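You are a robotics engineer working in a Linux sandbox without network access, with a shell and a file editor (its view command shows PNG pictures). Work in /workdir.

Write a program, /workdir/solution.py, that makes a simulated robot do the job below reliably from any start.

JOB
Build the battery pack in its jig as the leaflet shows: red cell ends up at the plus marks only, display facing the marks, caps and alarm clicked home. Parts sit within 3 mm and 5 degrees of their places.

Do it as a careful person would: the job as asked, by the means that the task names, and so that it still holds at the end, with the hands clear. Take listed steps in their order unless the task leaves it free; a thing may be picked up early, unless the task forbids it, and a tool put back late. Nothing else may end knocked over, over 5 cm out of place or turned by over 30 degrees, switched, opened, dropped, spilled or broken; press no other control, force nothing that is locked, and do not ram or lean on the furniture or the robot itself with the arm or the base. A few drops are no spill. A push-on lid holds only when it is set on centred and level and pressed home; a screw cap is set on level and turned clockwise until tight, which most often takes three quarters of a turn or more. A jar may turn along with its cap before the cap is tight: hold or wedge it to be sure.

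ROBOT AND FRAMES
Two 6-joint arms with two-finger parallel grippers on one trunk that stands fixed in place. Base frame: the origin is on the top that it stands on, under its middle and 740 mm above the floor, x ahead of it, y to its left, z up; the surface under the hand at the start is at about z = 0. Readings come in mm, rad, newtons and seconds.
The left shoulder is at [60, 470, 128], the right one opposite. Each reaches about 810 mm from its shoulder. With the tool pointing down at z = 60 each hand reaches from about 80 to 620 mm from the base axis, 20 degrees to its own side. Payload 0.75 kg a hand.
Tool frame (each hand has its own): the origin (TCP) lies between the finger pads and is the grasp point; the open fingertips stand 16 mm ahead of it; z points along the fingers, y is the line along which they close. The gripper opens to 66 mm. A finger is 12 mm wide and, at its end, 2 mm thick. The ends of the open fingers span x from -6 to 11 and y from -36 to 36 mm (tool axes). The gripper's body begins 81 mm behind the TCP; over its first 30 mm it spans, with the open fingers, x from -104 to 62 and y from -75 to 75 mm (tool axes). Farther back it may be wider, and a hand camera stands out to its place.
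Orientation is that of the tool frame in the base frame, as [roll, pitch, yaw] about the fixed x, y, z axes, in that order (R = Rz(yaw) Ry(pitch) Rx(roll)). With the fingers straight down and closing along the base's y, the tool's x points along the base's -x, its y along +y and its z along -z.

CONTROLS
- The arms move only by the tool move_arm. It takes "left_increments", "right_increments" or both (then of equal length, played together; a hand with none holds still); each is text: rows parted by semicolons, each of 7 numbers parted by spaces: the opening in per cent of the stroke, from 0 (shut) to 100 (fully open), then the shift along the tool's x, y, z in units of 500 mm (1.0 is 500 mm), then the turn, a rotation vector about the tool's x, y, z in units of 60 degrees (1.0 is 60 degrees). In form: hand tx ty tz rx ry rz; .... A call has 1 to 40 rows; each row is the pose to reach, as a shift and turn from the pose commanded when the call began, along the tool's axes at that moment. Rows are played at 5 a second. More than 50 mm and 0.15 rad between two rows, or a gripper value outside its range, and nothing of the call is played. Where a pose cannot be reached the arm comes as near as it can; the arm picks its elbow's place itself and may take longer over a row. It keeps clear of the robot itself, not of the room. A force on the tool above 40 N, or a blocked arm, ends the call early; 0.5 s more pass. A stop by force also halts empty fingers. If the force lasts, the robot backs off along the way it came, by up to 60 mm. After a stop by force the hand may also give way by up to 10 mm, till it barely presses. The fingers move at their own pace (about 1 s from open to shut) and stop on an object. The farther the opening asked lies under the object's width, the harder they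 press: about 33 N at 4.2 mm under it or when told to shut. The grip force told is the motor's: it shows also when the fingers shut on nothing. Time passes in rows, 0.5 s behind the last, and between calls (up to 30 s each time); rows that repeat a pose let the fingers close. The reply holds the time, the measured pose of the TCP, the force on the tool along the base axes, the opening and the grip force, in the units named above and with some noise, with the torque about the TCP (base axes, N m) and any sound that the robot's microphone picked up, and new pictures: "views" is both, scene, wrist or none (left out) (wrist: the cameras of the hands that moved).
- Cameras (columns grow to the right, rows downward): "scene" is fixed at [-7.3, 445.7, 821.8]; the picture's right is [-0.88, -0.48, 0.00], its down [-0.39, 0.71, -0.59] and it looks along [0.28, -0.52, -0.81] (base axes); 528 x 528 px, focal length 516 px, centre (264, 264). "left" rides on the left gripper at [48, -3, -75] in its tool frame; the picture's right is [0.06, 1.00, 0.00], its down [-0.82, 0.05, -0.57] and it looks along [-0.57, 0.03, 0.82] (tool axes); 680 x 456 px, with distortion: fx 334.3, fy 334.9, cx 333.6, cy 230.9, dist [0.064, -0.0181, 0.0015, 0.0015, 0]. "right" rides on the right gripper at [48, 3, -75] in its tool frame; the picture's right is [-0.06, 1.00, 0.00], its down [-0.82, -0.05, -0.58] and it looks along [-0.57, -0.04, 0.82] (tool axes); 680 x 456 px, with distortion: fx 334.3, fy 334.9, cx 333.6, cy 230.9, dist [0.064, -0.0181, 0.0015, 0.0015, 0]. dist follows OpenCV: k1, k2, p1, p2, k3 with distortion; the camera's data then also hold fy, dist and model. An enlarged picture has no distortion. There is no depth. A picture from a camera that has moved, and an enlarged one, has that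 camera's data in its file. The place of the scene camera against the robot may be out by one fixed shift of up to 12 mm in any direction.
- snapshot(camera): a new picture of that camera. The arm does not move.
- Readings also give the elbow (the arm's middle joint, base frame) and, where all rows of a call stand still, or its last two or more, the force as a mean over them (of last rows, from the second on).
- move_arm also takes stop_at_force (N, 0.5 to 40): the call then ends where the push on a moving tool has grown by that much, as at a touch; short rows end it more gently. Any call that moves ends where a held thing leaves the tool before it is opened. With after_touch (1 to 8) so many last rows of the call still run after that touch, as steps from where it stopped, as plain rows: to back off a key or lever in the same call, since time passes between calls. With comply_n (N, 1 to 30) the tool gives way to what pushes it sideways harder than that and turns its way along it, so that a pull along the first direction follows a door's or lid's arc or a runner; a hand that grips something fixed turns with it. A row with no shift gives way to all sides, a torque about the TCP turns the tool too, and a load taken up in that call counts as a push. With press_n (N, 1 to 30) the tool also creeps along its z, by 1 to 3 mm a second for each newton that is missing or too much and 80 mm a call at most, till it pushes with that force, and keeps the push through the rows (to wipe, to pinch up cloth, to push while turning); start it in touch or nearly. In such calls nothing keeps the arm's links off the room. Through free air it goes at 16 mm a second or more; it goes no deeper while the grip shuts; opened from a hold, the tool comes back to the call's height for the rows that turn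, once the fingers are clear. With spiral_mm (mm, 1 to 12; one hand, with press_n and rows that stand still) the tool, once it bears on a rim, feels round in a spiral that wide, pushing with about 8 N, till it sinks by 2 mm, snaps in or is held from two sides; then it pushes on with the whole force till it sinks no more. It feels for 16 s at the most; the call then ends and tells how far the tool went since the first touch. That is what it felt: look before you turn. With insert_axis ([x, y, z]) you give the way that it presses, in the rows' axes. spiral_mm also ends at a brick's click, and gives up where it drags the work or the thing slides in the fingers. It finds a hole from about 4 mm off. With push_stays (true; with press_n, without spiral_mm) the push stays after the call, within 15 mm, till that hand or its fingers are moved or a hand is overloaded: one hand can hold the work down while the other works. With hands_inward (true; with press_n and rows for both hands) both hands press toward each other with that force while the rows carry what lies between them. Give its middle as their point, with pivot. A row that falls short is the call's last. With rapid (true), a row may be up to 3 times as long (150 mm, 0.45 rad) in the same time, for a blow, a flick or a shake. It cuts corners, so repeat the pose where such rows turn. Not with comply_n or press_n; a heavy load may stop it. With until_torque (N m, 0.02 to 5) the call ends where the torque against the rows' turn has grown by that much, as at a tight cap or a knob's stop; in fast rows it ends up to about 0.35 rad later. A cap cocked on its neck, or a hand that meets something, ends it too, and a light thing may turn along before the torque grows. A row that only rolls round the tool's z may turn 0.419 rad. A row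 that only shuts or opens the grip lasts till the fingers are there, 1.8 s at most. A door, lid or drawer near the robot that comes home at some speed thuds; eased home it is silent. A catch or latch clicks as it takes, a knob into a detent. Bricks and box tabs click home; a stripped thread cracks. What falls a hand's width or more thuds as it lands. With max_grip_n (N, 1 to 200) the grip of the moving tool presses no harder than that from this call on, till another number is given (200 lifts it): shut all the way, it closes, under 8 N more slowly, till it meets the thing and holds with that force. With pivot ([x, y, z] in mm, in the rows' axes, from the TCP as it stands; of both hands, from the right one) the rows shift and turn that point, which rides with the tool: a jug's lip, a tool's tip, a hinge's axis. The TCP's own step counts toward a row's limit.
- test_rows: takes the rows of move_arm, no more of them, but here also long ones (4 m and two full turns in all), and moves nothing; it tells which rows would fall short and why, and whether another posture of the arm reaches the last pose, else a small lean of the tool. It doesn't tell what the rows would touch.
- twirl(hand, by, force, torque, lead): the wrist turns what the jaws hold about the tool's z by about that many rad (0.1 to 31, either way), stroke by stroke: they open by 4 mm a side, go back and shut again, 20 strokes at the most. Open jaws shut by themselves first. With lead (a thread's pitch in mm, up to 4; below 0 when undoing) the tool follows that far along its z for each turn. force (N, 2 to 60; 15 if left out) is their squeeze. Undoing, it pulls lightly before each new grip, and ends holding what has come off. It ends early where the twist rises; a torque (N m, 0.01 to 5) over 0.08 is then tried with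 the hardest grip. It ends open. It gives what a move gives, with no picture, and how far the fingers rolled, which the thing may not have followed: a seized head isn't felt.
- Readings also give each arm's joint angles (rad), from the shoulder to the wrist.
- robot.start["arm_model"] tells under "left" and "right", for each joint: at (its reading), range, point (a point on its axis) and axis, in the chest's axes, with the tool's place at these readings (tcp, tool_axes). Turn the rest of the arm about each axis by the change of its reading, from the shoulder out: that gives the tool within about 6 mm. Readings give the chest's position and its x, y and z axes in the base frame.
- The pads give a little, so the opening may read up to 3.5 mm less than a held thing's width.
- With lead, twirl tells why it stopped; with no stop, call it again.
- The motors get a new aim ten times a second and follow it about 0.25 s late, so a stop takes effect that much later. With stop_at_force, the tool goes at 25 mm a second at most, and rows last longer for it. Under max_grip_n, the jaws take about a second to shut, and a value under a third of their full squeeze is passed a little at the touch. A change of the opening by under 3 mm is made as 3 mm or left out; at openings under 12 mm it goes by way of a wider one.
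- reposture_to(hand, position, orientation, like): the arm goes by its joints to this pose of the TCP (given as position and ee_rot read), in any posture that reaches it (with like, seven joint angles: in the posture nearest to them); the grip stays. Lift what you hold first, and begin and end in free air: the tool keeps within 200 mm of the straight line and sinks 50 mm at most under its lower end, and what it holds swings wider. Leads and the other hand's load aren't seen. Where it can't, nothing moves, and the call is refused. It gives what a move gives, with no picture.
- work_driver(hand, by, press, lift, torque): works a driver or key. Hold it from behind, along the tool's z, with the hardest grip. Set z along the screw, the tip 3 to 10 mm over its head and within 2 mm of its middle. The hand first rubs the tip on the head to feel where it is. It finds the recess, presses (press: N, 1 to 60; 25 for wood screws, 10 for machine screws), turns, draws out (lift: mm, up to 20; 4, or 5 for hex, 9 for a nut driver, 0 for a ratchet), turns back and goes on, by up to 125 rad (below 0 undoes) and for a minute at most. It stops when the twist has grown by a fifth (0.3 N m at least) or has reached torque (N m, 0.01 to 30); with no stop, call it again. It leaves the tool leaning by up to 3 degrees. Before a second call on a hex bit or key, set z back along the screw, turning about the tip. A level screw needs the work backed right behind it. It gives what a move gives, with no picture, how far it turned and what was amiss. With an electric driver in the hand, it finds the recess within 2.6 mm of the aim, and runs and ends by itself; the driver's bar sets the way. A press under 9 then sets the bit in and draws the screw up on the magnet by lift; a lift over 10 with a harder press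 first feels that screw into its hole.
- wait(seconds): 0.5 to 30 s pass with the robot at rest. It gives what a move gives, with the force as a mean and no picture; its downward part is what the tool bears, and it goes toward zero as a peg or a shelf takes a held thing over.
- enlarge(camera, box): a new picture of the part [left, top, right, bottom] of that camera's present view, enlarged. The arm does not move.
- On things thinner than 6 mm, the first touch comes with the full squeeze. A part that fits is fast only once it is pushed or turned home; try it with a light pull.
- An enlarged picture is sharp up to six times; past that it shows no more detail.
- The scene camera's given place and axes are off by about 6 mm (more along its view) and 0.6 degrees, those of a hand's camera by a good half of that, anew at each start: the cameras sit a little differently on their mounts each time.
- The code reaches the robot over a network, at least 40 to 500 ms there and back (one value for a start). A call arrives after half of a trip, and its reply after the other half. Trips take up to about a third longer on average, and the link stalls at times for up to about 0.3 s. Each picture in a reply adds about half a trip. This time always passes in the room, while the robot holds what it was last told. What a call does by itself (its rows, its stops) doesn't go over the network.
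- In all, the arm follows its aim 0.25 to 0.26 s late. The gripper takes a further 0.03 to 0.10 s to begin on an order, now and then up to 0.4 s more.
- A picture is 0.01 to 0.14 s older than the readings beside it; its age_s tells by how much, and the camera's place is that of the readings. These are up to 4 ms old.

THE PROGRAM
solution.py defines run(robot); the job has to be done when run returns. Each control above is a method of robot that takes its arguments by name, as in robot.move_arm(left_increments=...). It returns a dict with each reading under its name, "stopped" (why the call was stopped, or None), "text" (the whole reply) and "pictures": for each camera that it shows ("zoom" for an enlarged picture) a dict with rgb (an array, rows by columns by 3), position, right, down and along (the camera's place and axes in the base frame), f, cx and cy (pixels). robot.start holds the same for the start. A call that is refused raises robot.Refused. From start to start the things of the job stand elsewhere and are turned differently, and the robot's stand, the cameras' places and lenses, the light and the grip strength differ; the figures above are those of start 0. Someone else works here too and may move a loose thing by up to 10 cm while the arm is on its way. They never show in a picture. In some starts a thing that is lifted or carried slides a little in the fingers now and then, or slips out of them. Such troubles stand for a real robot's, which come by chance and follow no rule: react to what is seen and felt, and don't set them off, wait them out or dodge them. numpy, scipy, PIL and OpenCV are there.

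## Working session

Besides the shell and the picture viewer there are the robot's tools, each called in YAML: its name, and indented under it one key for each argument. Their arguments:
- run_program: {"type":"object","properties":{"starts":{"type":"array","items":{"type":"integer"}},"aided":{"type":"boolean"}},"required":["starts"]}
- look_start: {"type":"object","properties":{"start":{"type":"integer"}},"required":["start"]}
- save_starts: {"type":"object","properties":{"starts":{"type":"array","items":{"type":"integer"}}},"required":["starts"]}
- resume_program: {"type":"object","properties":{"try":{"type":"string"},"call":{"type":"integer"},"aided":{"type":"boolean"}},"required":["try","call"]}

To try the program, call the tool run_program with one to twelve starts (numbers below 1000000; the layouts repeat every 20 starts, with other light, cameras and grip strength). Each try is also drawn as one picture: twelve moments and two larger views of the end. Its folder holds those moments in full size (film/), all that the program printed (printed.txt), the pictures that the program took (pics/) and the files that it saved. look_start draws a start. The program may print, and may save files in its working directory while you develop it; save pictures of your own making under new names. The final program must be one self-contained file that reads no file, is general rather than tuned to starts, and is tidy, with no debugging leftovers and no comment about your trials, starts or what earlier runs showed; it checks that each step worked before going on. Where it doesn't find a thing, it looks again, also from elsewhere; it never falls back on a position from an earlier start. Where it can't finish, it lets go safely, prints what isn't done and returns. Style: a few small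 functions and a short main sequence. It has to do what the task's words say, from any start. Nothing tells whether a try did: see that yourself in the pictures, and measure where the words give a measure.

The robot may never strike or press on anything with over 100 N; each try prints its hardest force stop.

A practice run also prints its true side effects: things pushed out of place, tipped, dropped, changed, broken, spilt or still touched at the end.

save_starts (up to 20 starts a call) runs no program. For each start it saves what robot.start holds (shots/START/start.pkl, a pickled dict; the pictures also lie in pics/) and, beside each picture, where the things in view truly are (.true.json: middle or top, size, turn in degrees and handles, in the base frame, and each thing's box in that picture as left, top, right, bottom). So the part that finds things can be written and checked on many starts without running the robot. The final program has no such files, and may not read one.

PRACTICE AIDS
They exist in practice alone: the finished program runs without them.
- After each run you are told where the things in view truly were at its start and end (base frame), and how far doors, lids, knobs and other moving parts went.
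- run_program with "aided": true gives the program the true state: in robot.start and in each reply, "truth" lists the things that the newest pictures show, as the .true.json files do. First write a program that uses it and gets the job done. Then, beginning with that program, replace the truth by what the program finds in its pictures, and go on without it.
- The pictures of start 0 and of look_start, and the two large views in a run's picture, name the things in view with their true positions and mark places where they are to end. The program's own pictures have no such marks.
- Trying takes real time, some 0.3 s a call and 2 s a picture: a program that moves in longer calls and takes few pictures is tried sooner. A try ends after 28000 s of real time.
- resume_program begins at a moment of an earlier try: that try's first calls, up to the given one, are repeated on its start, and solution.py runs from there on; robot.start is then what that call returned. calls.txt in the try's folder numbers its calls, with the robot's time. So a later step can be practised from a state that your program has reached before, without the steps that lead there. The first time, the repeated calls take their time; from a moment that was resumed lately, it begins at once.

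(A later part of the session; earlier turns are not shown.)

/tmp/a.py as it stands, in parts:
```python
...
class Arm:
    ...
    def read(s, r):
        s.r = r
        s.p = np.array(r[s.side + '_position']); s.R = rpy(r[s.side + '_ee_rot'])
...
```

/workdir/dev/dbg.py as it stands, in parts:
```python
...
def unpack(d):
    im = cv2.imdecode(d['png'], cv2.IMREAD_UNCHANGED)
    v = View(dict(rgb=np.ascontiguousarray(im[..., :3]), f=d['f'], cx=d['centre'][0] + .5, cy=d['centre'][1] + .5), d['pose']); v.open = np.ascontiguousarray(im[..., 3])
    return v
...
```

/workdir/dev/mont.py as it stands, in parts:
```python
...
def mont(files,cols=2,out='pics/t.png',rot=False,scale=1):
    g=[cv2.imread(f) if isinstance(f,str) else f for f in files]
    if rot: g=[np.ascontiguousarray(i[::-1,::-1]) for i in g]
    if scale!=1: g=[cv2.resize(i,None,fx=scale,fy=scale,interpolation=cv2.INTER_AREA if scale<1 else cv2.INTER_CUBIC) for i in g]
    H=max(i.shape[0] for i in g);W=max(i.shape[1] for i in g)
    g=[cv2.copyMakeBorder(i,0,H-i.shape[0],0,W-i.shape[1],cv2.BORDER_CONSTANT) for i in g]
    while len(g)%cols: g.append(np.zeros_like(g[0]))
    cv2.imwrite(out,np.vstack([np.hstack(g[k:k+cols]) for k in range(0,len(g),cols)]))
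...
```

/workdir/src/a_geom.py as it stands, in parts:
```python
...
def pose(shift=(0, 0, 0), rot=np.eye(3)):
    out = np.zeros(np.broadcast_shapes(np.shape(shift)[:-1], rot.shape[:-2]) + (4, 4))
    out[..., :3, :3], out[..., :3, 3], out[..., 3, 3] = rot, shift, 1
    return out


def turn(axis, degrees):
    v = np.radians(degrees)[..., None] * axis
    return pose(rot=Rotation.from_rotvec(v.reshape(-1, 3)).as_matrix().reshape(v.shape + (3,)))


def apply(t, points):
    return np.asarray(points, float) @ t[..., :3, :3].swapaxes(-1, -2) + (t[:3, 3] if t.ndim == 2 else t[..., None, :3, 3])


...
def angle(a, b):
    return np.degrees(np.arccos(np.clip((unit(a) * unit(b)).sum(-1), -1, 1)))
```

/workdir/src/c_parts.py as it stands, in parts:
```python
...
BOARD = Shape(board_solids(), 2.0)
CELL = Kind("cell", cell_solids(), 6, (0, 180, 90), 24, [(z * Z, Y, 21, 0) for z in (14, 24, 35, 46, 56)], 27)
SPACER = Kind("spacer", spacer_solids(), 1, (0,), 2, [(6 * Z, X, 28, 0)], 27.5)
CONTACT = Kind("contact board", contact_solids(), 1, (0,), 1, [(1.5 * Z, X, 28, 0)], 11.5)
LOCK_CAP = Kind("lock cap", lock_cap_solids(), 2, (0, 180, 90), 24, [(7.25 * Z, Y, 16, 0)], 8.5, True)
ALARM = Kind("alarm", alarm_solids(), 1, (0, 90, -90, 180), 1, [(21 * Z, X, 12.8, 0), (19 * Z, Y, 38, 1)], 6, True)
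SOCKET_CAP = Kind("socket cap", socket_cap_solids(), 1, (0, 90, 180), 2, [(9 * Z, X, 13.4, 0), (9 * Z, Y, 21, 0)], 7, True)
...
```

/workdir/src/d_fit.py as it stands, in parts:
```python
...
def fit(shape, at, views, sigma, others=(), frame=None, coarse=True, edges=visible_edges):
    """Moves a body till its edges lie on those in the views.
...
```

```bash
cd /workdir && cat src/g_bench.py src/h_see.py; cat dev/lib.py dev/dbg.py dev/x2.py dev/build.py dev/truth.py dev/mont.py
```

```text
# ---------------------------------------------------------------- the bench as a map of heights

GRID = np.stack(np.meshgrid(np.arange(-100, 760, 2.0), np.arange(-640, 640, 2.0), [0], indexing="ij"), -1)[:, :, 0]


def spot(points):
    """The map's indices under these points."""
    index = np.clip((points[..., :2] - GRID[0, 0, :2]) / 2 + 0.5, 0, np.array(GRID.shape[:2]) - 1).astype(int)
    return index[..., 0], index[..., 1]


def widen(image, mm):
    return cv2.dilate(image, cv2.getStructuringElement(cv2.MORPH_ELLIPSE, (2 * (mm // 2) + 1,) * 2))


def relief(bodies):
    top = np.zeros(GRID.shape[:2], np.float32)
    for shape, at in bodies:
        i, j = spot(apply(at, shape.corners))
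        patch = np.s_[i.min():i.max() + 1, j.min():j.max() + 1]
        eye = at[:3, 3] + 1e6 * Z
        far = shape.cast(apply(inv(at), eye), unit(GRID[patch].reshape(-1, 3) - eye) @ at[:3, :3])[0]
        top[patch] = np.maximum(top[patch], eye[2] - far.reshape(top[patch].shape))
    return top


class Bench:
    """All that is known: both arms, the board, the parts, and where other things stand."""

    def __init__(self, robot):
        self.robot, self.arms = robot, [Arm(robot, side) for side in SHOULDER]
        self.board, self.parts, self.clutter = None, [], relief([])

    def bodies(self, but=None):
        known = [(part.kind.shape, part.at) for part in self.parts if part is not but and part.at is not None]
        return known if but is BOARD or self.board is None else known + [(BOARD, self.board)]

    def heights(self, but=None):
        return np.maximum(self.clutter, relief(self.bodies(but)))


def hand_cost(arm, tools, opening, heights):
    """How unwise each tool pose is, for the joints and for what the hand would come near."""
    points, room = hand_points(opening)
    cost = strain(arm.joints(tools))
    good = cost < 60
    points = apply(tools[good], points)
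    under = spot(points)
    touch = (widen(heights, 2)[under] + room - points[..., 2]).max(1)
    near = (widen(heights, 8)[under] + 3.5 * room - points[..., 2]).max(1)
    cost[good] += 15 * np.sqrt(np.maximum(touch, 0)) + 0.4 * np.clip(near, 0, 15)
    return np.where(good, cost, 1e3)


def travel(bench, arm, tool, held=None):
    """Takes the tool to a pose by its joints, rising over whatever is in the way."""
    for other in bench.arms:
        if other is not arm and norm(other.tool[:3, 3] - parking(other)[:3, 3]) > 60:
            carry(bench, other, parking(other))
    carry(bench, arm, tool, held)


def parking(arm):
    side = np.sign(arm.foot[1, 3])
    return arm.foot @ turn(Z, -15 * side) @ pose((230, 0, 170)) @ turn(Y, 180)


def carry(bench, arm, tool, held=None):
    ends = np.array([arm.q, arm.joints(tool)])
    tools = arm.model(np.linspace(*ends, int(np.ptp(ends, axis=0).max() / 2.5) + 2))
    points = hand_points(arm.width)[0]
    if held is not None:
        points = np.r_[points, apply(held.in_hand, held.kind.shape.edges[0][::7])]
    points = apply(tools, points)
    rise = (widen(bench.heights(held), 20)[spot(points)] + 18 - points[..., 2]).max(1)
    rise = maximum_filter1d(np.maximum(rise, 0), 5)
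    tools = pose(np.maximum(rise, gaussian_filter1d(rise, 2))[:, None] * Z) @ tools
    path = arm.joints(tools)
    path[:, 2] = np.maximum(path[:, 2], 28)
    moved = (rise[0] < 3 or arm.line(arm.model(path[0]), 15)) and arm.follow([*path[2:-1:2], path[-1]])
    if not (moved and (rise[-1] < 3 or arm.line(tool, 15))):
        raise Trouble("the arm was stopped on its way")


def vantage(bench, arm, point, distance, wish):
    """A tool pose near the wished turn from which the camera has a clear view of the point, and its cost."""
    yaw, lean, tip = np.meshgrid(np.arange(-180, 180, 15), np.arange(-45, 46, 15), np.arange(-30, 31, 15))
    turns = (wish @ turn(Z, yaw) @ turn(Y, lean) @ turn(X, tip)).reshape(-1, 4, 4)
    tools = pose(point) @ turns @ pose(-arm.mount[:3, 3] - distance * apply(turn(Y, -18), Z))
    heights = bench.heights()
    sight = point + np.linspace(22, distance, 60)[:, None] * unit((tools @ arm.mount)[:, None, :3, 3] - point)
    cost = hand_cost(arm, tools, 66, heights + 15) + 20 * (heights[spot(sight)] > sight[..., 2]).any(1)
    cost += (norm(unstep(inv(wish) @ turns)[:, 3:], axis=1) / 25) ** 2
    return tools[cost.argmin()], cost.min()


# ---------------------------------------------------------------- finding the board

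def table_tones(view, z=0.0):
    """The picture laid onto the map, and where on the map it shows anything."""
    pixels = view.project(GRID + z * Z)
    return tones(sample(view.soft, pixels)), view.shows(pixels)


def find_board(view):
    """The board's pose in a picture, and the share of its edges that was found."""
    tone, shown = table_tones(view, BOARD_TOP)
    green = shown & (tone[..., 0] < -0.14) & (tone[..., 1] < -0.02)
    evidence = np.float32(green - 0.5 * (shown & (tone[..., 0] > 0.05) & (tone[..., 1] < -0.12)))[::2, ::2]
    around = np.stack(np.mgrid[-80:81, -80:81, 0:1], -1)[:, :, 0] * 4.0
    found = []
    for yaw in range(0, 180, 3):
        inside = (np.abs(apply(turn(Z, -yaw), around)) <= BOARD.half[0] + Z).all(2)
        cover = cv2.filter2D(evidence, -1, np.float32(inside), borderType=cv2.BORDER_CONSTANT)
        found.append((cover.max(), yaw, GRID[::2, ::2].reshape(-1, 3)[cover.argmax()]))
    _, yaw, middle = max(found, key=lambda f: f[0])
    fits = []
    for flip in (0, 180):
        at = pose(middle) @ turn(Z, yaw + flip) @ pose(-BOARD.mid[0] * X)
        for sigma in ([15, 15, 6, 0.5, 0.5, 3], [4, 4, 4, 0.4, 0.4, 1]):
            at, share, _ = fit(BOARD, at, [view], sigma)
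        fits.append((pose(at[:3, 3] * (1, 1, 0)) @ turn(Z, np.degrees(np.arctan2(at[1, 0], at[0, 0]))), share))
    return max(fits, key=lambda f: f[1])


def sight_board(bench, arm):
    """Takes a picture, and learns from the board in it where the arm truly is."""
    view, doubt = arm.look(), arm.doubt()
    best = None, 0.0, None
    for _ in range(3):
        at = fit(BOARD, bench.board, [view], 1.5 * doubt, bench.bodies(BOARD), view.pose)[0]
        best = max(best, fit(BOARD, at, [view], 6 * UNMODELLED, bench.bodies(BOARD), view.pose), key=lambda f: f[1])
        if best[1] > 0.45:
            break
    at, share, info = best
    DEBUG(arm.side, 'share %.2f' % share, unstep(inv(view.pose) @ bench.board @ inv(at) @ view.pose) if share else '', np.sqrt(np.diag(doubt)))
    if share > 0.33:
        arm.learn(bench.board @ inv(at) @ view.pose, info)
    return view, arm.q


def survey(bench):
    """Pictures of the whole bench from both hands."""
    views = []
    for arm in bench.arms:
        side, taken = np.sign(arm.foot[1, 3]), []
        for x, y, yaw, lean in ((-10, 90, 0, 0), (-50, 60, -70, -15), (-110, 90, -160, 0),
                                (-150, 130, -20, 10), (-50, 190, 70, 0)):
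            point = apply(bench.board, BOARD.mid[0]) + (x, side * y, 0)
            travel(bench, arm, vantage(bench, arm, point, 330, turn(Z, side * yaw) @ turn(Y, 180 + lean))[0])
            taken.append(sight_board(bench, arm))
        for view, q in taken:
            view.pose = arm.model(q) @ arm.mount
            views.append(view)
    return views


def find_clutter(bench, views):
    """Heights to keep off: wherever no view shows the bare table, rising towards the inside."""
    board = np.uint8(relief([(BOARD, bench.board)]) > 0)
    rim = widen(board, 80) > widen(board, 20)
    bare, seen = widen(board, 10) > 0, board < 0
    for view in views:
        tone, shown = table_tones(view)
        if (shown & rim).sum() > 500:
            off = tone - np.median(tone[shown & rim], axis=0)
            bare |= shown & (norm(off[..., :2], axis=2) < 0.13) & (np.abs(off[..., 2] + 0.1) < 0.25)
            seen |= shown
    other = cv2.morphologyEx(cv2.medianBlur(np.uint8(seen & ~bare), 5), cv2.MORPH_OPEN, widen(np.pad(np.uint8([[1]]), 11), 22))
    depth = 2 * cv2.distanceTransform(widen(other, 4), cv2.DIST_L2, 3)
    return np.minimum(np.minimum(5 * depth, 100 + depth), 200)
import sys, json, pickle, glob, os, time
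OFFLINE=True
sys.path.insert(0, '/workdir/dev')
from mont import mont
for f in [g[9:] for g in sorted(glob.glob('/workdir/src/*.py'))]:
    exec(compile(open('/workdir/' + f).read(), f, 'exec'))
exec(open('/workdir/dev/dbg.py').read())
def loadpic(png):
    d = json.load(open(png[:-4] + '.json')); d['rgb'] = np.ascontiguousarray(cv2.imread(png)[:, :, ::-1]); return d
def overlay(view, bodies, scale=2, crop=None):
    im = cv2.resize(view.rgb[:, :, ::-1], None, fx=scale, fy=scale, interpolation=cv2.INTER_CUBIC)
    for i, (s, at) in enumerate(bodies):
        _, px, n, pa = visible_edges(view, s, at, bodies[:i] + bodies[i + 1:])
        for p in (px + 0.5) * scale - 0.5:
            cv2.circle(im, tuple(np.int32(np.rint(p * 16))), 16, (255, 0, 255), -1, cv2.LINE_AA, 4)
    if crop: im = im[int(crop[1] * scale):int(crop[3] * scale), int(crop[0] * scale):int(crop[2] * scale)]
    return im
def locate(view, shape, at, sigma, others=(), coarse=True):
    frame = pose(view.eye)
    new, share, info = fit(shape, at, [view], sigma, others, frame, coarse)
    view.pose = at @ inv(new) @ view.pose
    return share, info
from scipy.spatial import cKDTree
def bundle(make, D, free, items, spacing, widths=(4,4,3,3,2.5,2,1.5,1.2), sigd=1.0, span=14):
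    D = dict(D); D0 = dict(D)
    for it, width in enumerate(widths):
        S = Shape(make(D), spacing)
        T0 = np.array(make(D), float)[:, :6]
        dT = [(np.array(make({**D, k: D[k] + 0.01}), float)[:, :6] - T0) / 0.01 for k in free]
        K = len(free); A = np.eye(K) / sigd ** 2 * 10.0; b = -np.array([D[k] - D0[k] for k in free]) / sigd ** 2 * 10; sh = []; back = []
        for I in items:
            at = I['at']; R_, J_, W_, E_ = [], [], [], []
            for v in I['views']:
                pt, px, n, pa = visible_edges(v, S, at, I.get('others', ()))
                if len(pt) < 10: continue
                loc = apply(inv(at), pt)
                corner, rounded, _ = S.edges_from(apply(inv(at), v.eye))
                idx = cKDTree(rounded).query(loc)[1]; loc = corner[idx]
                own = np.where(idx < len(S.edges[3]), S.edges[3][np.minimum(idx, len(S.edges[3]) - 1)], np.abs(S.gaps(loc) + 1e3 * ~S.round).argmin(1))
                c = np.clip((loc - S.lo[own]) / (S.hi[own] - S.lo[own]), 0, 1)
                rows = edge_rows(v, pt, n, at)
                J_.append(np.stack([((d[own, :3] * (1 - c) + d[own, 3:] * c) * rows[:, :3]).sum(1) for d in dT], 1)); R_.append(rows)
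                st, w = edge_response(v, px, n, pa, span)
                where, worth = nearest_peaks(st, w, np.zeros(len(px)), width); W_.append(worth); E_.append(where)
            if not R_: continue
            rows, Jd, worth, where = map(np.concatenate, (R_, J_, W_, E_)); sh.append(worth.mean())
            Hc = (rows.T * worth) @ rows + np.diag(1 / np.square(I.get('sigma', [2, 2, 2, 1, 1, 1]), dtype=float)); Hx = (Jd.T * worth) @ rows; g = (rows.T * worth) @ where
            A += (Jd.T * worth) @ Jd - Hx @ np.linalg.solve(Hc, Hx.T)
            b += (Jd.T * worth) @ where - Hx @ np.linalg.solve(Hc, g); back.append((I, Hc, Hx, g))
        d = np.linalg.solve(A, b)
        for k, x in zip(free, d): D[k] = round(float(D[k] + x), 3)
        for I, Hc, Hx, g in back: I['at'] = I['at'] @ step(np.linalg.solve(Hc, g - Hx.T @ d))
    print('share', np.array(sh), 'last change %.2f' % np.abs(d).max())
    print(', '.join('%s=%.2f' % (k, v) for k, v in D.items()))
    return D
def zviews(l):
    vs = [View(z) for z in l['zooms']]; full = View(l['r']['pictures'][l['side']])
    m = cv2.dilate(MASKS[l['side']].astype(np.uint8), np.ones((3, 3)))
    for v in vs:
        v.rel = inv(full.pose) @ v.pose
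        g = np.dstack(np.meshgrid(np.arange(v.rgb.shape[1]), np.arange(v.rgb.shape[0])))
        v.open[sample(m, (g - v.centre) / v.f * full.f + full.centre, cv2.INTER_NEAREST) > 0] = 0
    full.open[m > 0] = 0
    return full, vs
MASKS = pickle.load(open('/workdir/dev/masks.pkl', 'rb'))
def finger_mask(pics):
    m = np.percentile([View(p).rgb.max(2) for p in pics], 80, axis=0) < 95
    return cv2.dilate(m.astype(np.uint8), np.ones((9, 9))) > 0


import pickle, time
np.set_printoptions(precision=2, suppress=True, linewidth=170)
def DEBUG(*a):
    if globals().get('OFFLINE'): return print(*a)
    with open('debug.txt', 'a') as f: print(*a, file=f)
def pack(v):
    return dict(png=cv2.imencode('.png', np.dstack([v.rgb, v.open]))[1], f=v.f, centre=v.centre, pose=v.pose)
def unpack(d):
    im = cv2.imdecode(d['png'], cv2.IMREAD_UNCHANGED)
    v = View(dict(rgb=np.ascontiguousarray(im[..., :3]), f=d['f'], cx=d['centre'][0] + .5, cy=d['centre'][1] + .5), d['pose']); v.open = np.ascontiguousarray(im[..., 3])
    return v
class Spy:
    def __init__(s, robot): s.robot, s.start, s.Refused, s.truth = robot, robot.start, robot.Refused, {}; s.keep(robot.start)
    def keep(s, r):
        for t in r.get('truth') or []: s.truth[(t['name'], tuple(t['centre']))] = t
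        if r.get('truth'): s.last = r['truth']
        return r
    def __getattr__(s, k): return lambda **kw: s.keep(getattr(s.robot, k)(**kw))
def run(robot):
    robot = Spy(robot); bench = Bench(robot)
    bench.board, share = find_board(View(robot.start['pictures']['scene']))
    views = survey(bench); bench.clutter = find_clutter(bench, views)
    T = list(robot.truth.values()); case = [t for t in T if t['name'] == 'cell case'][0]
    W = bench.board @ pose((-case['centre'][0], -case['centre'][1], 0))
    for t in T:
        if t['name'] == 'battery cell' and t['tilt'] in (0, 180): bench.parts.append(Part(CELL, W @ pose(np.array(t['centre']) - 35 * Z)))
    out = dict(board=bench.board, W=W, truth=T, survey=[pack(v) for v in views], close=[], clutter=bench.clutter, errors=[a.errors for a in bench.arms], mounts=[a.mount for a in bench.arms])
    names = ('battery cell', 'cell spacer', 'contact board', 'lock cap', 'socket cap', 'voltage alarm')
    todo = [t for t in T if t['name'] in names and not (t['name'] == 'battery cell' and t['tilt'] != 90)]
    for t in sorted(todo, key=lambda t: t['centre'][1]):
        p = apply(W, t['centre']); arm = bench.arms[int(p[1] < 0)]; big = max(t['size']) / 2; vs = []
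        base = np.degrees(np.arctan2(*(p - arm.foot[:3, 3])[1::-1]))
        for yaw in (-90, 90):
            tool, cost = vantage(bench, arm, p, 190 + big * 0.6, turn(Z, base + yaw) @ turn(Y, 180 - 20))
            travel(bench, arm, tool); full = arm.look()
            vs.append(pack(arm.zoom(p + (big + 12) * np.r_[np.eye(3), -np.eye(3)] * (1, 1, 0.3 if big > 50 else 1))))
        out['close'].append(dict(t=t, views=vs)); 
    pickle.dump(out, open('data.pkl', 'wb'))
"""python dev/build.py [extra.py ...] -> solution.py (src + extras). Files named z_* are left out when extras are given."""
import sys, glob
extra = sys.argv[1:]
files = sorted(glob.glob('/workdir/src/*.py'))
open('/workdir/solution.py', 'w').write(''.join(open(f).read() for f in files + extra))
import json,glob,numpy as np
def truth(n):
    T={}
    for c in ('scene','left','right'):
        for t in json.load(open(f'/workdir/shots/{n}/pics/000_{c}.true.json'))['things']:
            T[(t['name'],tuple(t['centre']))]=t
    return sorted(T.values(),key=lambda t:t['name'])
if __name__=='__main__':
    ab={'battery cell':'C','cell spacer':'SP','contact board':'PCB','lock cap':'L','socket cap':'B','voltage alarm':'A','cell case':'case','battery pack leaflet':'leaf'}
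    for n in range(20):
        s=[]
        for t in truth(n):
            if t['name'] in ab:
                c=t['centre']
                if t['name']=='battery cell' and abs(c[0]-295)in(30,) and t['tilt'] in(0,180): s.append('C' + ('d' if t['tilt'] else 'u')); continue
                s.append('%s(%d,%d,%d y%d t%d)'%(ab[t['name']],*c,t['yaw'],t['tilt']))
        print(n,' '.join(s))
import sys,cv2,numpy as np
def mont(files,cols=2,out='pics/t.png',rot=False,scale=1):
    g=[cv2.imread(f) if isinstance(f,str) else f for f in files]
    if rot: g=[np.ascontiguousarray(i[::-1,::-1]) for i in g]
    if scale!=1: g=[cv2.resize(i,None,fx=scale,fy=scale,interpolation=cv2.INTER_AREA if scale<1 else cv2.INTER_CUBIC) for i in g]
    H=max(i.shape[0] for i in g);W=max(i.shape[1] for i in g)
    g=[cv2.copyMakeBorder(i,0,H-i.shape[0],0,W-i.shape[1],cv2.BORDER_CONSTANT) for i in g]
    while len(g)%cols: g.append(np.zeros_like(g[0]))
    cv2.imwrite(out,np.vstack([np.hstack(g[k:k+cols]) for k in range(0,len(g),cols)]))
if __name__=='__main__':
    a=sys.argv[1:]; o={}
    while a[0].startswith('-'):
        k=a.pop(0)
        if k=='-r': o['rot']=True
        if k=='-c': o['cols']=int(a.pop(0))
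        if k=='-s': o['scale']=float(a.pop(0))
        if k=='-o': o['out']=a.pop(0)
    mont(a,**o)
```

```bash
cd /workdir; python dev/truth.py; python - <<'E'
import pickle
d=pickle.load(open('runs/012_start54/data.pkl','rb'))
for t in d['truth']: print({k:v for k,v in t.items() if k not in('box',)})
E
```

```text
0 Cu Cd C(397,176,44 y27 t0) Cd C(379,113,44 y44 t0) Cd leaf(599,0,133 y-98 t0) case(282,-25,52 y-90 t0) SP(165,83,8 y80 t0) PCB(423,-137,27 y-90 t0) L(201,-141,16 y89 t0) L(210,-204,16 y16 t0) B(258,-297,16 y159 t90) A(285,-215,25 y-90 t0)
1 C(298,274,35 y23 t0) Cd C(427,174,44 y-16 t0) Cd C(389,146,44 y-94 t0) Cd leaf(589,-48,133 y-94 t0) case(282,-25,52 y-90 t0) SP(307,-304,15 y176 t23) PCB(423,-137,27 y-90 t0) L(91,-157,7 y-120 t0) L(88,-92,7 y106 t0) B(128,-249,7 y-11 t90) A(265,-183,16 y59 t90)
2 C(208,220,44 y58 t0) Cd C(386,155,44 y147 t0) Cd C(376,105,44 y-15 t0) Cd leaf(588,-16,133 y-87 t0) case(282,-25,52 y-90 t0) SP(363,-137,26 y-90 t0) PCB(177,-72,12 y94 t15) L(280,-173,16 y93 t0) L(182,-213,8 y-94 t88) B(102,-209,7 y-26 t90) A(314,-191,16 y64 t90)
3 C(252,245,44 y-25 t0) Cd Cu Cd C(371,71,44 y-175 t0) Cd leaf(593,-37,133 y-84 t0) case(282,-25,52 y-90 t0) SP(347,-228,21 y102 t20) PCB(380,-43,24 y50 t4) L(204,-172,16 y28 t0) L(81,-166,7 y-24 t0) B(222,-233,16 y-122 t90) A(310,-197,16 y-78 t90)
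4 C(302,286,10 y0 t90) Cd C(427,152,44 y-140 t0) Cd C(405,67,44 y-178 t0) Cd leaf(592,-34,133 y-95 t0) case(282,-25,52 y-90 t0) SP(136,-144,8 y-122 t0) PCB(392,-61,25 y-63 t5) L(244,-82,16 y-3 t0) L(252,-151,16 y99 t0) B(137,-298,7 y70 t90) A(285,-215,25 y-90 t0)
5 C(212,244,44 y-1 t0) Cd C(366,187,44 y-95 t0) Cd C(321,100,44 y-179 t0) Cd leaf(580,27,133 y-92 t0) case(282,25,52 y-90 t0) SP(364,-230,17 y-171 t0) PCB(423,-87,27 y-90 t0) L(228,-22,16 y31 t0) L(108,-66,7 y-47 t0) B(97,-155,7 y53 t90) A(256,-93,16 y-15 t90)
6 C(297,285,10 y0 t90) Cd C(387,183,44 y-116 t0) Cd C(382,44,44 y106 t0) Cd case(282,-25,52 y-90 t0) SP(183,36,15 y-67 t8) PCB(423,-137,27 y-90 t0) L(142,-131,7 y78 t0) L(81,-146,7 y-22 t0) B(91,-260,7 y-92 t90) A(276,-148,16 y-92 t90)
7 C(80,246,35 y-116 t0) Cd Cu Cd C(312,91,44 y16 t0) Cd case(282,-25,52 y-90 t0) SP(384,110,17 y-97 t0) PCB(423,-137,27 y-90 t0) L(42,-67,7 y71 t0) L(65,-196,7 y-137 t0) B(257,-246,16 y-70 t90) A(274,-181,16 y26 t90)
8 C(143,247,10 y-96 t90) Cd Cu Cd C(358,107,44 y87 t0) Cd case(282,-25,52 y-90 t0) SP(164,58,8 y102 t0) PCB(423,-137,27 y-90 t0) L(140,-122,7 y-120 t0) L(217,-128,16 y-25 t0) B(175,-234,7 y-96 t90) A(267,-192,16 y44 t90)
9 C(134,56,35 y102 t0) Cd Cu Cd C(360,105,44 y121 t0) Cd leaf(571,-29,133 y-91 t0) case(282,-25,52 y-90 t0) SP(132,-145,8 y57 t0) PCB(385,-24,23 y-80 t3) L(252,-182,16 y-73 t0) L(257,-229,16 y-147 t0) B(33,-264,7 y13 t90) A(316,-247,16 y-73 t90)
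10 C(206,217,44 y25 t0) Cd Cu Cd Cu Cd leaf(565,-5,133 y-90 t0) case(282,-25,52 y-90 t0) SP(398,130,17 y97 t0) PCB(347,-71,26 y-103 t5) L(171,-58,7 y138 t180) L(210,-140,16 y-85 t0) B(145,-177,7 y38 t90) A(246,-123,16 y-73 t90)
11 C(209,206,44 y18 t0) Cd C(386,182,44 y101 t0) Cd C(393,89,44 y117 t0) Cd leaf(594,-13,133 y-86 t0) case(282,-25,52 y-90 t0) SP(158,-106,13 y-62 t5) PCB(423,-137,27 y-90 t0) L(290,-175,16 y13 t0) L(255,-210,16 y-30 t0) B(160,-259,7 y38 t90) A(313,-233,16 y79 t90)
12 C(154,154,35 y153 t0) Cd C(393,99,44 y-73 t0) Cd C(394,60,44 y97 t0) Cd leaf(595,-103,133 y-95 t0) case(282,-75,52 y-90 t0) SP(363,-187,26 y-90 t0) PCB(301,-367,14 y171 t11) L(209,-152,16 y-19 t0) L(163,-216,7 y-14 t0) B(113,-210,7 y-73 t90) A(315,-199,16 y3 t90)
13 C(143,281,35 y-43 t0) Cd Cu Cd Cu Cd leaf(594,-21,133 y-89 t0) case(282,-25,52 y-90 t0) SP(374,-195,26 y-92 t5) PCB(423,-137,27 y-90 t0) L(105,-25,7 y-85 t0) L(187,-189,8 y83 t87) B(205,-274,16 y-173 t90) A(256,-210,16 y90 t90)
14 C(162,154,35 y178 t0) Cd Cu Cd C(350,108,44 y55 t0) Cd leaf(587,-3,133 y-90 t0) case(282,-25,52 y-90 t0) SP(186,-30,15 y107 t10) PCB(423,-137,27 y-90 t0) L(100,-67,7 y23 t0) L(13,-104,7 y-117 t0) B(192,-257,12 y-180 t90) A(285,-215,25 y-90 t0)
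15 C(206,236,44 y81 t0) Cd C(383,181,44 y63 t0) Cd C(374,125,44 y103 t0) Cd leaf(579,-16,133 y-93 t0) case(282,-25,52 y-90 t0) SP(142,69,13 y-54 t4) PCB(423,-137,27 y-90 t0) L(216,-124,16 y83 t0) L(91,-174,7 y16 t0) B(139,-206,7 y-58 t90) A(307,-217,17 y68 t94)
16 C(302,335,10 y0 t90) Cd C(373,185,44 y13 t0) Cd C(412,150,44 y167 t0) Cd leaf(588,36,133 y-83 t0) case(282,25,52 y-90 t0) SP(368,-23,25 y98 t5) PCB(423,-87,27 y-90 t0) L(238,-52,16 y146 t0) L(183,-69,7 y-141 t0) B(248,-229,16 y86 t90) A(308,-147,16 y-58 t90)
17 C(226,208,44 y140 t0) Cd Cu Cd C(399,100,44 y14 t0) Cd leaf(573,-44,133 y-88 t0) case(282,-25,52 y-90 t0) SP(363,-137,26 y-90 t0) PCB(423,-137,27 y-90 t0) L(229,-109,16 y-76 t0) L(133,-125,7 y2 t0) B(231,-296,16 y-143 t90) A(312,-235,16 y-71 t90)
18 C(210,227,44 y-99 t0) Cd C(388,148,44 y87 t0) Cd C(360,105,44 y-160 t0) Cd leaf(589,-54,133 y-90 t0) case(282,-25,52 y-90 t0) SP(363,-137,26 y-90 t0) PCB(423,-137,27 y-90 t0) L(162,-147,7 y-151 t0) L(186,-245,8 y86 t88) B(140,-231,7 y-141 t90) A(309,-153,16 y-59 t90)
19 C(204,280,35 y-91 t0) Cd Cu Cd Cu Cd leaf(583,1,133 y-88 t0) case(282,-25,52 y-90 t0) SP(205,-28,17 y-97 t0) PCB(381,68,18 y-99 t0) L(117,-144,7 y34 t0) L(265,-229,16 y13 t0) B(147,-283,7 y22 t90) A(308,-228,16 y-106 t90)
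{'name': 'battery cell', 'centre': [162.0, 154.0, 35.0], 'size': [21.0, 21.0, 70.0], 'yaw': 178.0, 'tilt': 0, 'foot_top_z': [0.0, 70.0]}
{'name': 'battery cell', 'centre': [265.0, 117.0, 44.0], 'size': [21.0, 21.0, 70.0], 'yaw': -65.0, 'tilt': 180, 'foot_top_z': [9.0, 79.0]}
{'name': 'battery cell', 'centre': [325.0, 162.0, 44.0], 'size': [21.0, 21.0, 70.0], 'yaw': -40.0, 'tilt': 0, 'foot_top_z': [9.0, 79.0]}
{'name': 'battery cell', 'centre': [265.0, 162.0, 44.0], 'size': [21.0, 21.0, 70.0], 'yaw': -15.0, 'tilt': 180, 'foot_top_z': [9.0, 79.0]}
{'name': 'battery cell', 'centre': [350.0, 108.0, 44.0], 'size': [21.0, 21.0, 70.0], 'yaw': 55.0, 'tilt': 0, 'foot_top_z': [9.0, 79.0]}
{'name': 'battery cell', 'centre': [325.0, 207.0, 44.0], 'size': [21.0, 21.0, 70.0], 'yaw': 35.0, 'tilt': 180, 'foot_top_z': [9.0, 79.0]}
{'name': 'cell spacer', 'centre': [186.0, -30.0, 15.0], 'size': [181.0, 28.0, 16.0], 'yaw': 107.0, 'tilt': 10, 'foot_top_z': [0.0, 30.0]}
{'name': 'contact board', 'centre': [423.0, -137.0, 27.0], 'size': [181.0, 28.0, 18.0], 'yaw': -90.0, 'tilt': 0, 'foot_top_z': [18.0, 36.0]}
{'name': 'lock cap', 'centre': [100.0, -67.0, 7.0], 'size': [16.0, 16.0, 14.0], 'yaw': 23.0, 'tilt': 0, 'foot_top_z': [0.0, 15.0]}
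{'name': 'lock cap', 'centre': [13.0, -104.0, 7.0], 'size': [16.0, 16.0, 14.0], 'yaw': -117.0, 'tilt': 0, 'foot_top_z': [0.0, 15.0]}
{'name': 'socket cap', 'centre': [192.0, -257.0, 12.0], 'size': [21.0, 13.0, 17.0], 'yaw': -180.0, 'tilt': 90, 'foot_top_z': [0.0, 23.0]}
{'name': 'voltage alarm', 'centre': [285.0, -215.0, 25.0], 'size': [38.0, 13.0, 30.0], 'yaw': -90.0, 'tilt': 0, 'foot_top_z': [10.0, 40.0]}
{'name': 'cell case', 'centre': [282.0, -25.0, 52.0], 'size': [180.0, 28.0, 85.0], 'yaw': -90.0, 'tilt': 0, 'foot_top_z': [9.0, 94.0]}
{'name': 'green project board', 'centre': [327.0, -25.0, 12.0], 'size': [550.0, 260.0, 23.0], 'yaw': -90.0, 'tilt': 0, 'foot_top_z': [0.0, 23.0]}
{'name': 'blue club t-shirt', 'centre': [342.0, 426.0, 39.0], 'corners': [[242.0, 454.0, 10.0], [278.0, 325.0, 12.0], [427.0, 388.0, 14.0], [410.0, 535.0, 8.0]], 'top_z': 131.0, 'own_corners': [[346.0, 507.0, 6.0], [365.0, 431.0, 5.0], [243.0, 410.0, 5.0], [415.0, 487.0, 7.0]], 'lies_open': 0.17, 'neck': [289.0, 334.0, 6.0]}
{'name': 'shirt tub', 'centre': [332.0, 435.0, 43.0], 'size': [300.0, 230.0, 85.0], 'yaw': -180.0, 'tilt': 0, 'foot_top_z': [0.0, 85.0]}
{'name': 'landing pad', 'centre': [308.0, -463.0, 24.0], 'corners': [[224.0, -398.0, 13.0], [332.0, -575.0, 38.0], [436.0, -565.0, 15.0], [268.0, -354.0, 1.0]], 'top_z': 90.0, 'own_corners': [[316.0, -469.0, 1.0], [233.0, -375.0, 10.0], [296.0, -412.0, 90.0], [411.0, -577.0, 1.0]], 'lies_open': 0.19}
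{'name': 'battery pack leaflet', 'centre': [587.0, -3.0, 133.0], 'size': [420.0, 193.0, 265.0], 'yaw': -90.0, 'tilt': 0, 'foot_top_z': [0.0, 265.0]}
```

View /workdir/start0/pics/000_scene.png

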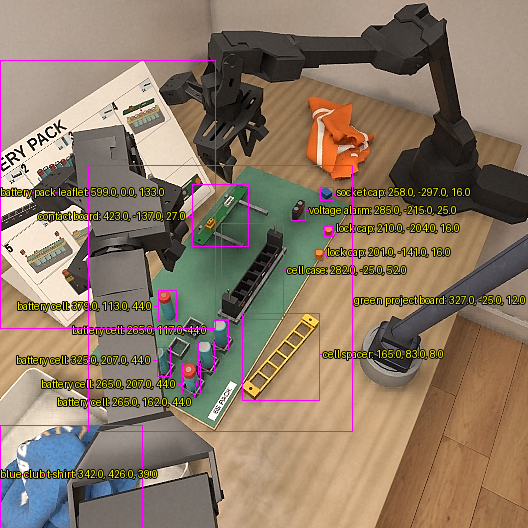

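```bash
cd /workdir && python - <<'E'
exec(open('dev/lib.py').read())
d=pickle.load(open('runs/012_start32/data.pkl','rb'))
vs=[unpack(v) for v in d['survey']]
mont([v.rgb[:,:,::-1] for v in vs],cols=3,out='pics/t.png',scale=0.9)
E
```

```text
(no output)
```

View /workdir/pics/t.png

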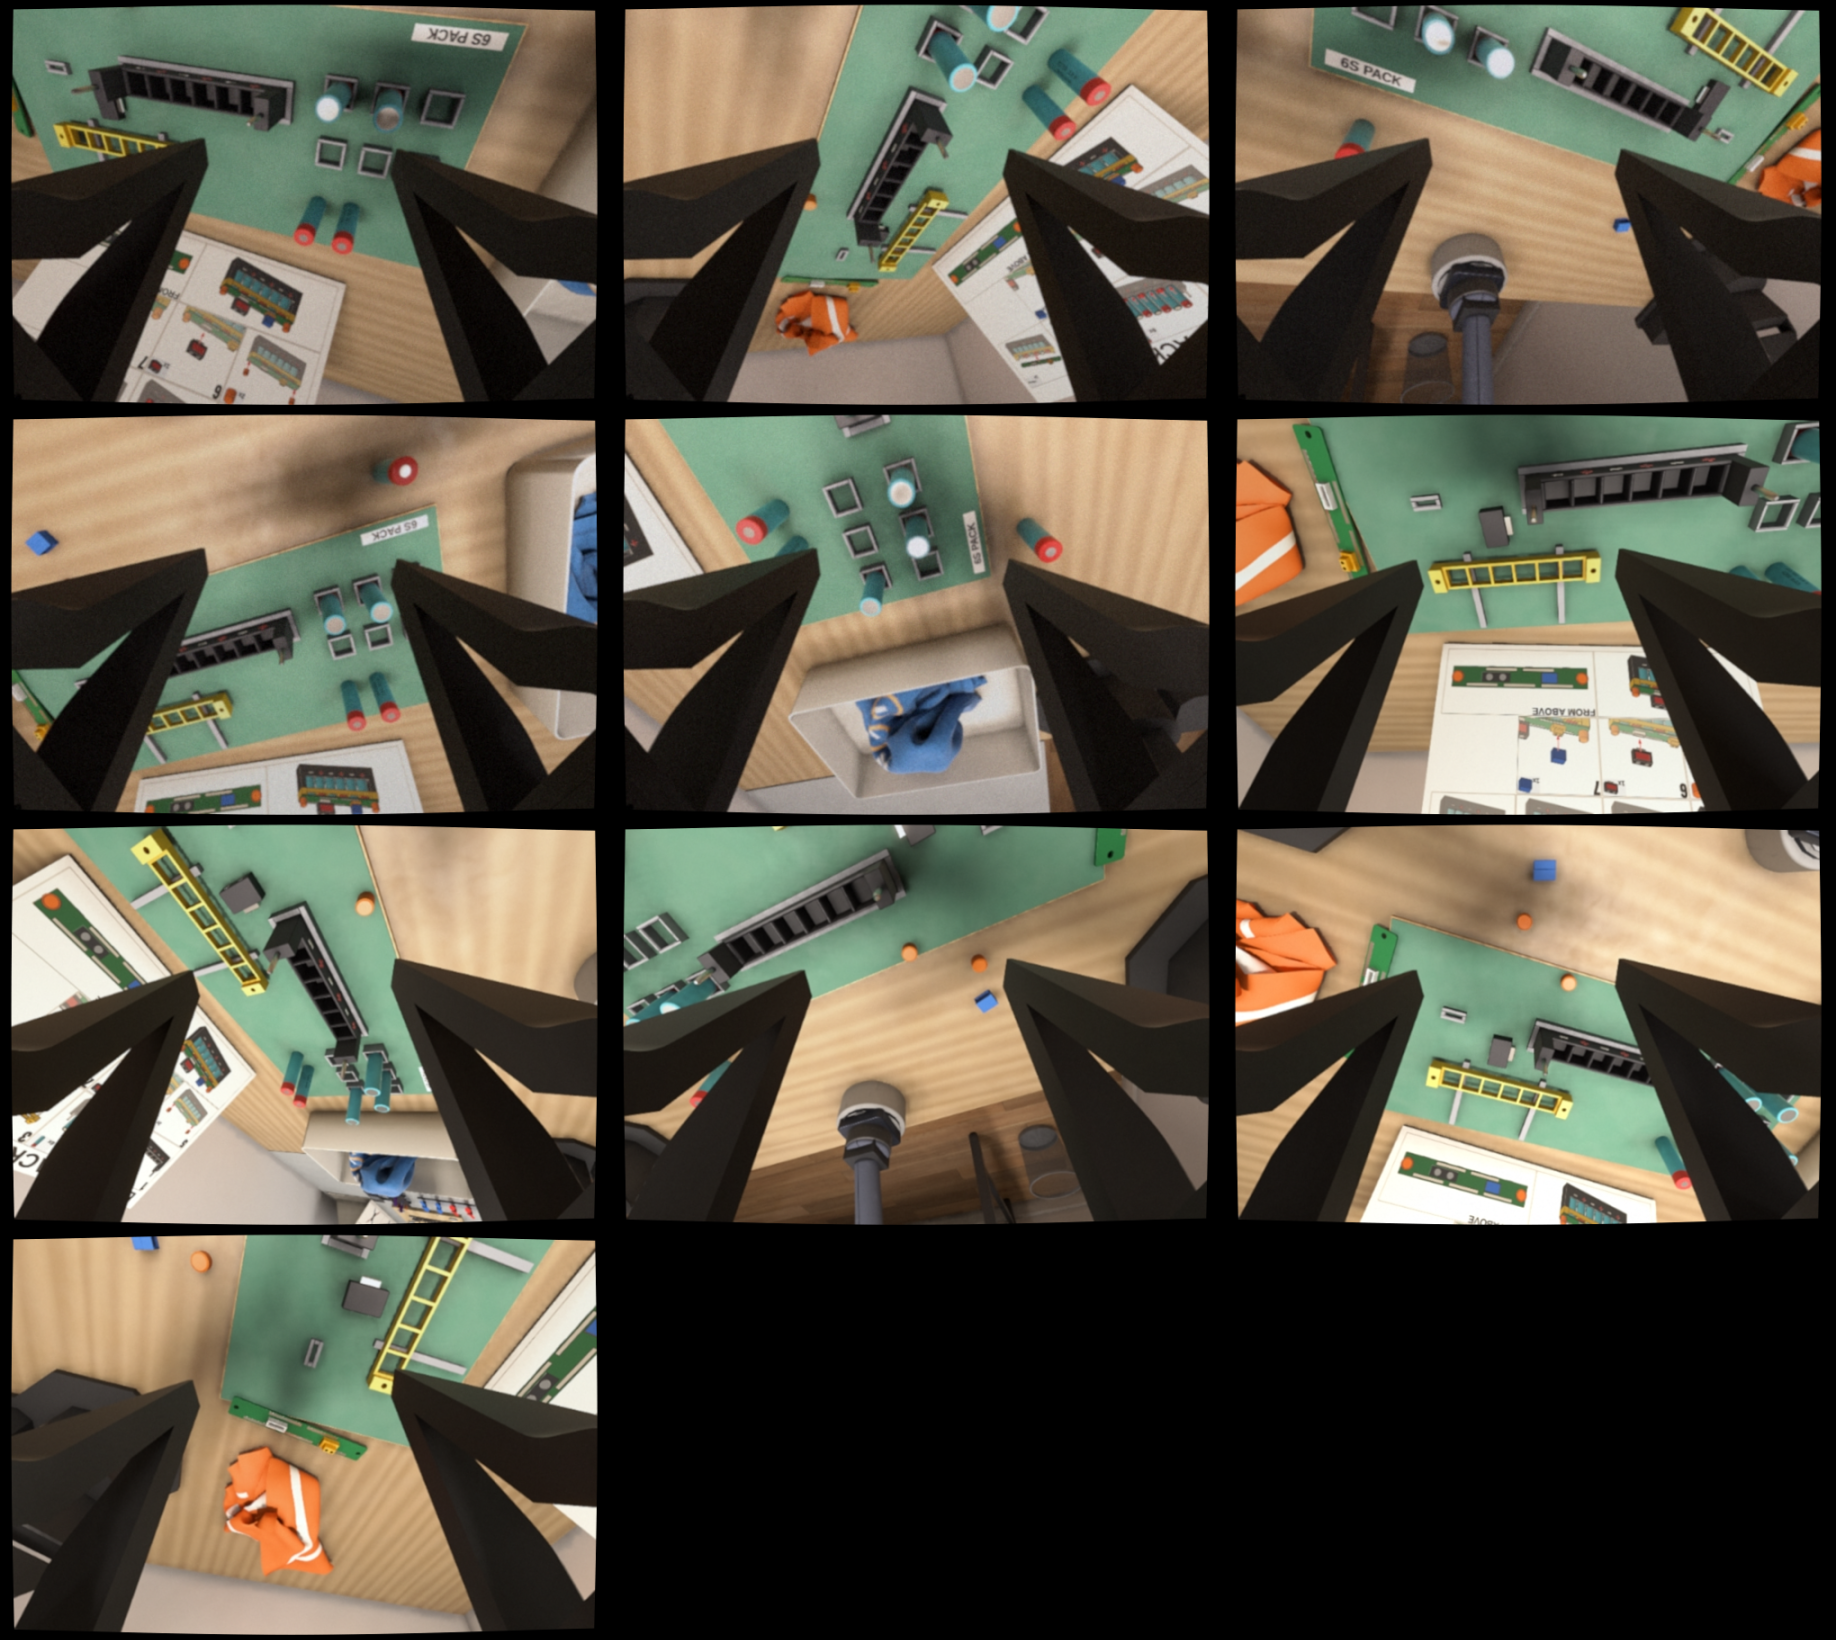

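```bash
cd /workdir && cat > dev/gt.py <<'E'
# ground-truth-seeded poses for the offline data
exec(open('/workdir/dev/lib.py').read())
KN={'battery cell':CELL,'cell spacer':SPACER,'contact board':CONTACT,'lock cap':LOCK_CAP,'socket cap':SOCKET_CAP,'voltage alarm':ALARM}
RUNS=sorted(glob.glob('/workdir/runs/01[12]_start*/data.pkl'))
def load(f):
    d=pickle.load(open(f,'rb')); d['survey']=[unpack(v) for v in d['survey']]
    for c in d['close']: c['views']=[unpack(v) for v in c['views']]
    return d
if __name__=='__main__':
  out={}
  for f in RUNS:
    d=load(f); res=[]
    for t in d['truth']:
        if t['name'] not in KN: continue
        k=KN[t['name']]; p=apply(d['W'],t['centre'])
        vs=[c['views'] for c in d['close'] if c['t']['centre']==t['centre']]
        vs=vs[0] if vs else d['survey']
        best=[]
        tl=t['tilt']
        lies=[0] if tl<45 else [180] if tl>135 else [90,-90]
        for lie in lies:
            for yaw in ((0,) if k.twins.shape[0]>2 and abs(lie)!=90 else (0,90,180,270)):
                at=pose(p)@turn(Z,t['yaw']+yaw)@turn(Y,lie)@pose(-k.middle)
                fr=pose(p)
                s=max(tl,1) if tl<45 else 3
                for sig in ([2,2,2,s,s,2],[1,1,1,2,2,2]):
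                    at,sh,_=fit(k.shape,at,vs,sig,[(BOARD,d['board'])],fr)
                best.append((sh,at))
        sh,at=max(best,key=lambda b:b[0])
        res.append((k.name,at,sh,t))
        print(f[14:25],k.name,'%.2f'%sh,apply(at,k.middle)-p,'tilt %.0f/%d'%(angle(at[:3,2],Z),tl)) if sh<0.5 or norm(apply(at,k.middle)-p)>4 else None
    out[f]=res
  pickle.dump(out,open('/workdir/dev/gt.pkl','wb'))
E
time python dev/gt.py
```

```text
011_start2/ cell 0.46 [ 0.14  0.31 -0.85] tilt 179/180
011_start2/ lock cap 0.48 [-1.52 -0.08  0.3 ] tilt 1/0
011_start2/ lock cap 0.37 [-1.02  0.34  0.73] tilt 88/88
011_start2/ socket cap 0.37 [1.33 2.67 0.48] tilt 89/90
011_start2/ alarm 0.35 [-1.96 -0.03 -0.32] tilt 89/90
011_start4/ cell 0.30 [-0.14 -0.44  0.93] tilt 93/90
011_start4/ cell 0.42 [ 0.15  0.18 -3.77] tilt 179/180
011_start4/ lock cap 0.47 [0.5  0.31 0.37] tilt 0/0
011_start4/ socket cap 0.40 [ 0.32 -0.52  0.44] tilt 89/90
011_start4/ alarm 0.46 [0.97 0.34 0.1 ] tilt 0/0
012_start10 cell 0.45 [-0.1   0.22 -0.51] tilt 179/180
012_start10 lock cap 0.42 [-0.76 -2.75  1.37] tilt 180/180
012_start10 lock cap 0.40 [ 0.54 -1.2   2.23] tilt 3/0
012_start10 alarm 0.33 [ 0.09 -0.98  1.38] tilt 88/90
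012_start13 cell 0.45 [ 0.43  0.46 -0.4 ] tilt 179/180
012_start13 lock cap 0.46 [ 0.67 -2.3   0.3 ] tilt 1/0
012_start13 lock cap 0.37 [ 0.87 -1.72  2.07] tilt 87/87
012_start13 alarm 0.34 [ 1.08 -0.83  2.07] tilt 89/90
012_start21 cell 0.43 [-0.12  0.28 -2.26] tilt 179/180
012_start21 lock cap 0.47 [ 1.19  1.98 -1.19] tilt 0/0
012_start21 lock cap 0.50 [ 1.59  0.33 -1.02] tilt 1/0
012_start21 socket cap 0.42 [ 1.17  0.68 -1.43] tilt 90/90
012_start21 alarm 0.43 [ 1.8   0.76 -1.42] tilt 90/90
012_start3/ cell 0.49 [-0.2   0.23 -0.71] tilt 179/180
012_start3/ spacer 0.46 [-0.91 -0.91  2.68] tilt 18/20
012_start3/ lock cap 0.46 [0.14 0.89 2.99] tilt 0/0
012_start3/ lock cap 0.48 [1.65 1.77 2.48] tilt 0/0
012_start3/ socket cap 0.41 [-1.06  0.97  2.62] tilt 89/90
012_start3/ alarm 0.36 [ 0.05 -0.92  0.13] tilt 89/90
012_start32 cell 0.47 [-0.09 -0.15 -3.  ] tilt 180/180
012_start32 lock cap 0.48 [0.09 1.46 0.09] tilt 0/0
012_start32 socket cap 0.46 [-0.27  1.19 -0.16] tilt 93/90
012_start32 alarm 0.38 [ 0.71  0.77 -0.04] tilt 90/90
012_start39 cell 0.43 [ 0.03  0.27 -0.65] tilt 179/180
012_start39 lock cap 0.41 [1.15 0.15 0.91] tilt 3/0
012_start39 socket cap 0.47 [ 1.14 -0.08  0.77] tilt 90/90
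012_start39 alarm 0.40 [ 0.76  0.51 -0.18] tilt 90/90
012_start47 cell 0.46 [ 0.12  0.21 -0.56] tilt 179/180
012_start47 socket cap 0.42 [ 0.33 -0.95  2.24] tilt 89/90
012_start47 alarm 0.34 [-0.53 -0.63  1.72] tilt 90/90
012_start47 lock cap 0.48 [ 1.09 -4.43  2.3 ] tilt 1/0
012_start47 lock cap 0.37 [ 1.11 -3.88  2.49] tilt 1/0
012_start54 cell 0.46 [-0.27  0.12 -0.36] tilt 179/180
012_start54 spacer 0.64 [-4.27 -4.33  0.06] tilt 10/10
012_start54 lock cap 0.47 [0.6  0.76 0.97] tilt 0/0
012_start54 socket cap 0.18 [-0.03  0.84 -3.19] tilt 87/90
012_start54 alarm 0.47 [-0.94  0.3   0.63] tilt 1/0
012_start69 cell 0.47 [-0.07  0.29 -0.29] tilt 179/180
012_start69 contact board 0.72 [-1.26  0.54  5.37] tilt 3/3
012_start69 lock cap 0.47 [-0.53 -0.91  3.69] tilt 0/0
012_start69 lock cap 0.47 [-0.54 -0.63  3.22] tilt 0/0
012_start69 socket cap 0.42 [ 1.83 -2.01  2.29] tilt 90/90
012_start69 alarm 0.33 [-1.32  0.22  2.49] tilt 90/90
real	0m44.477s
user	1m23.722s
sys	0m0.492s
```

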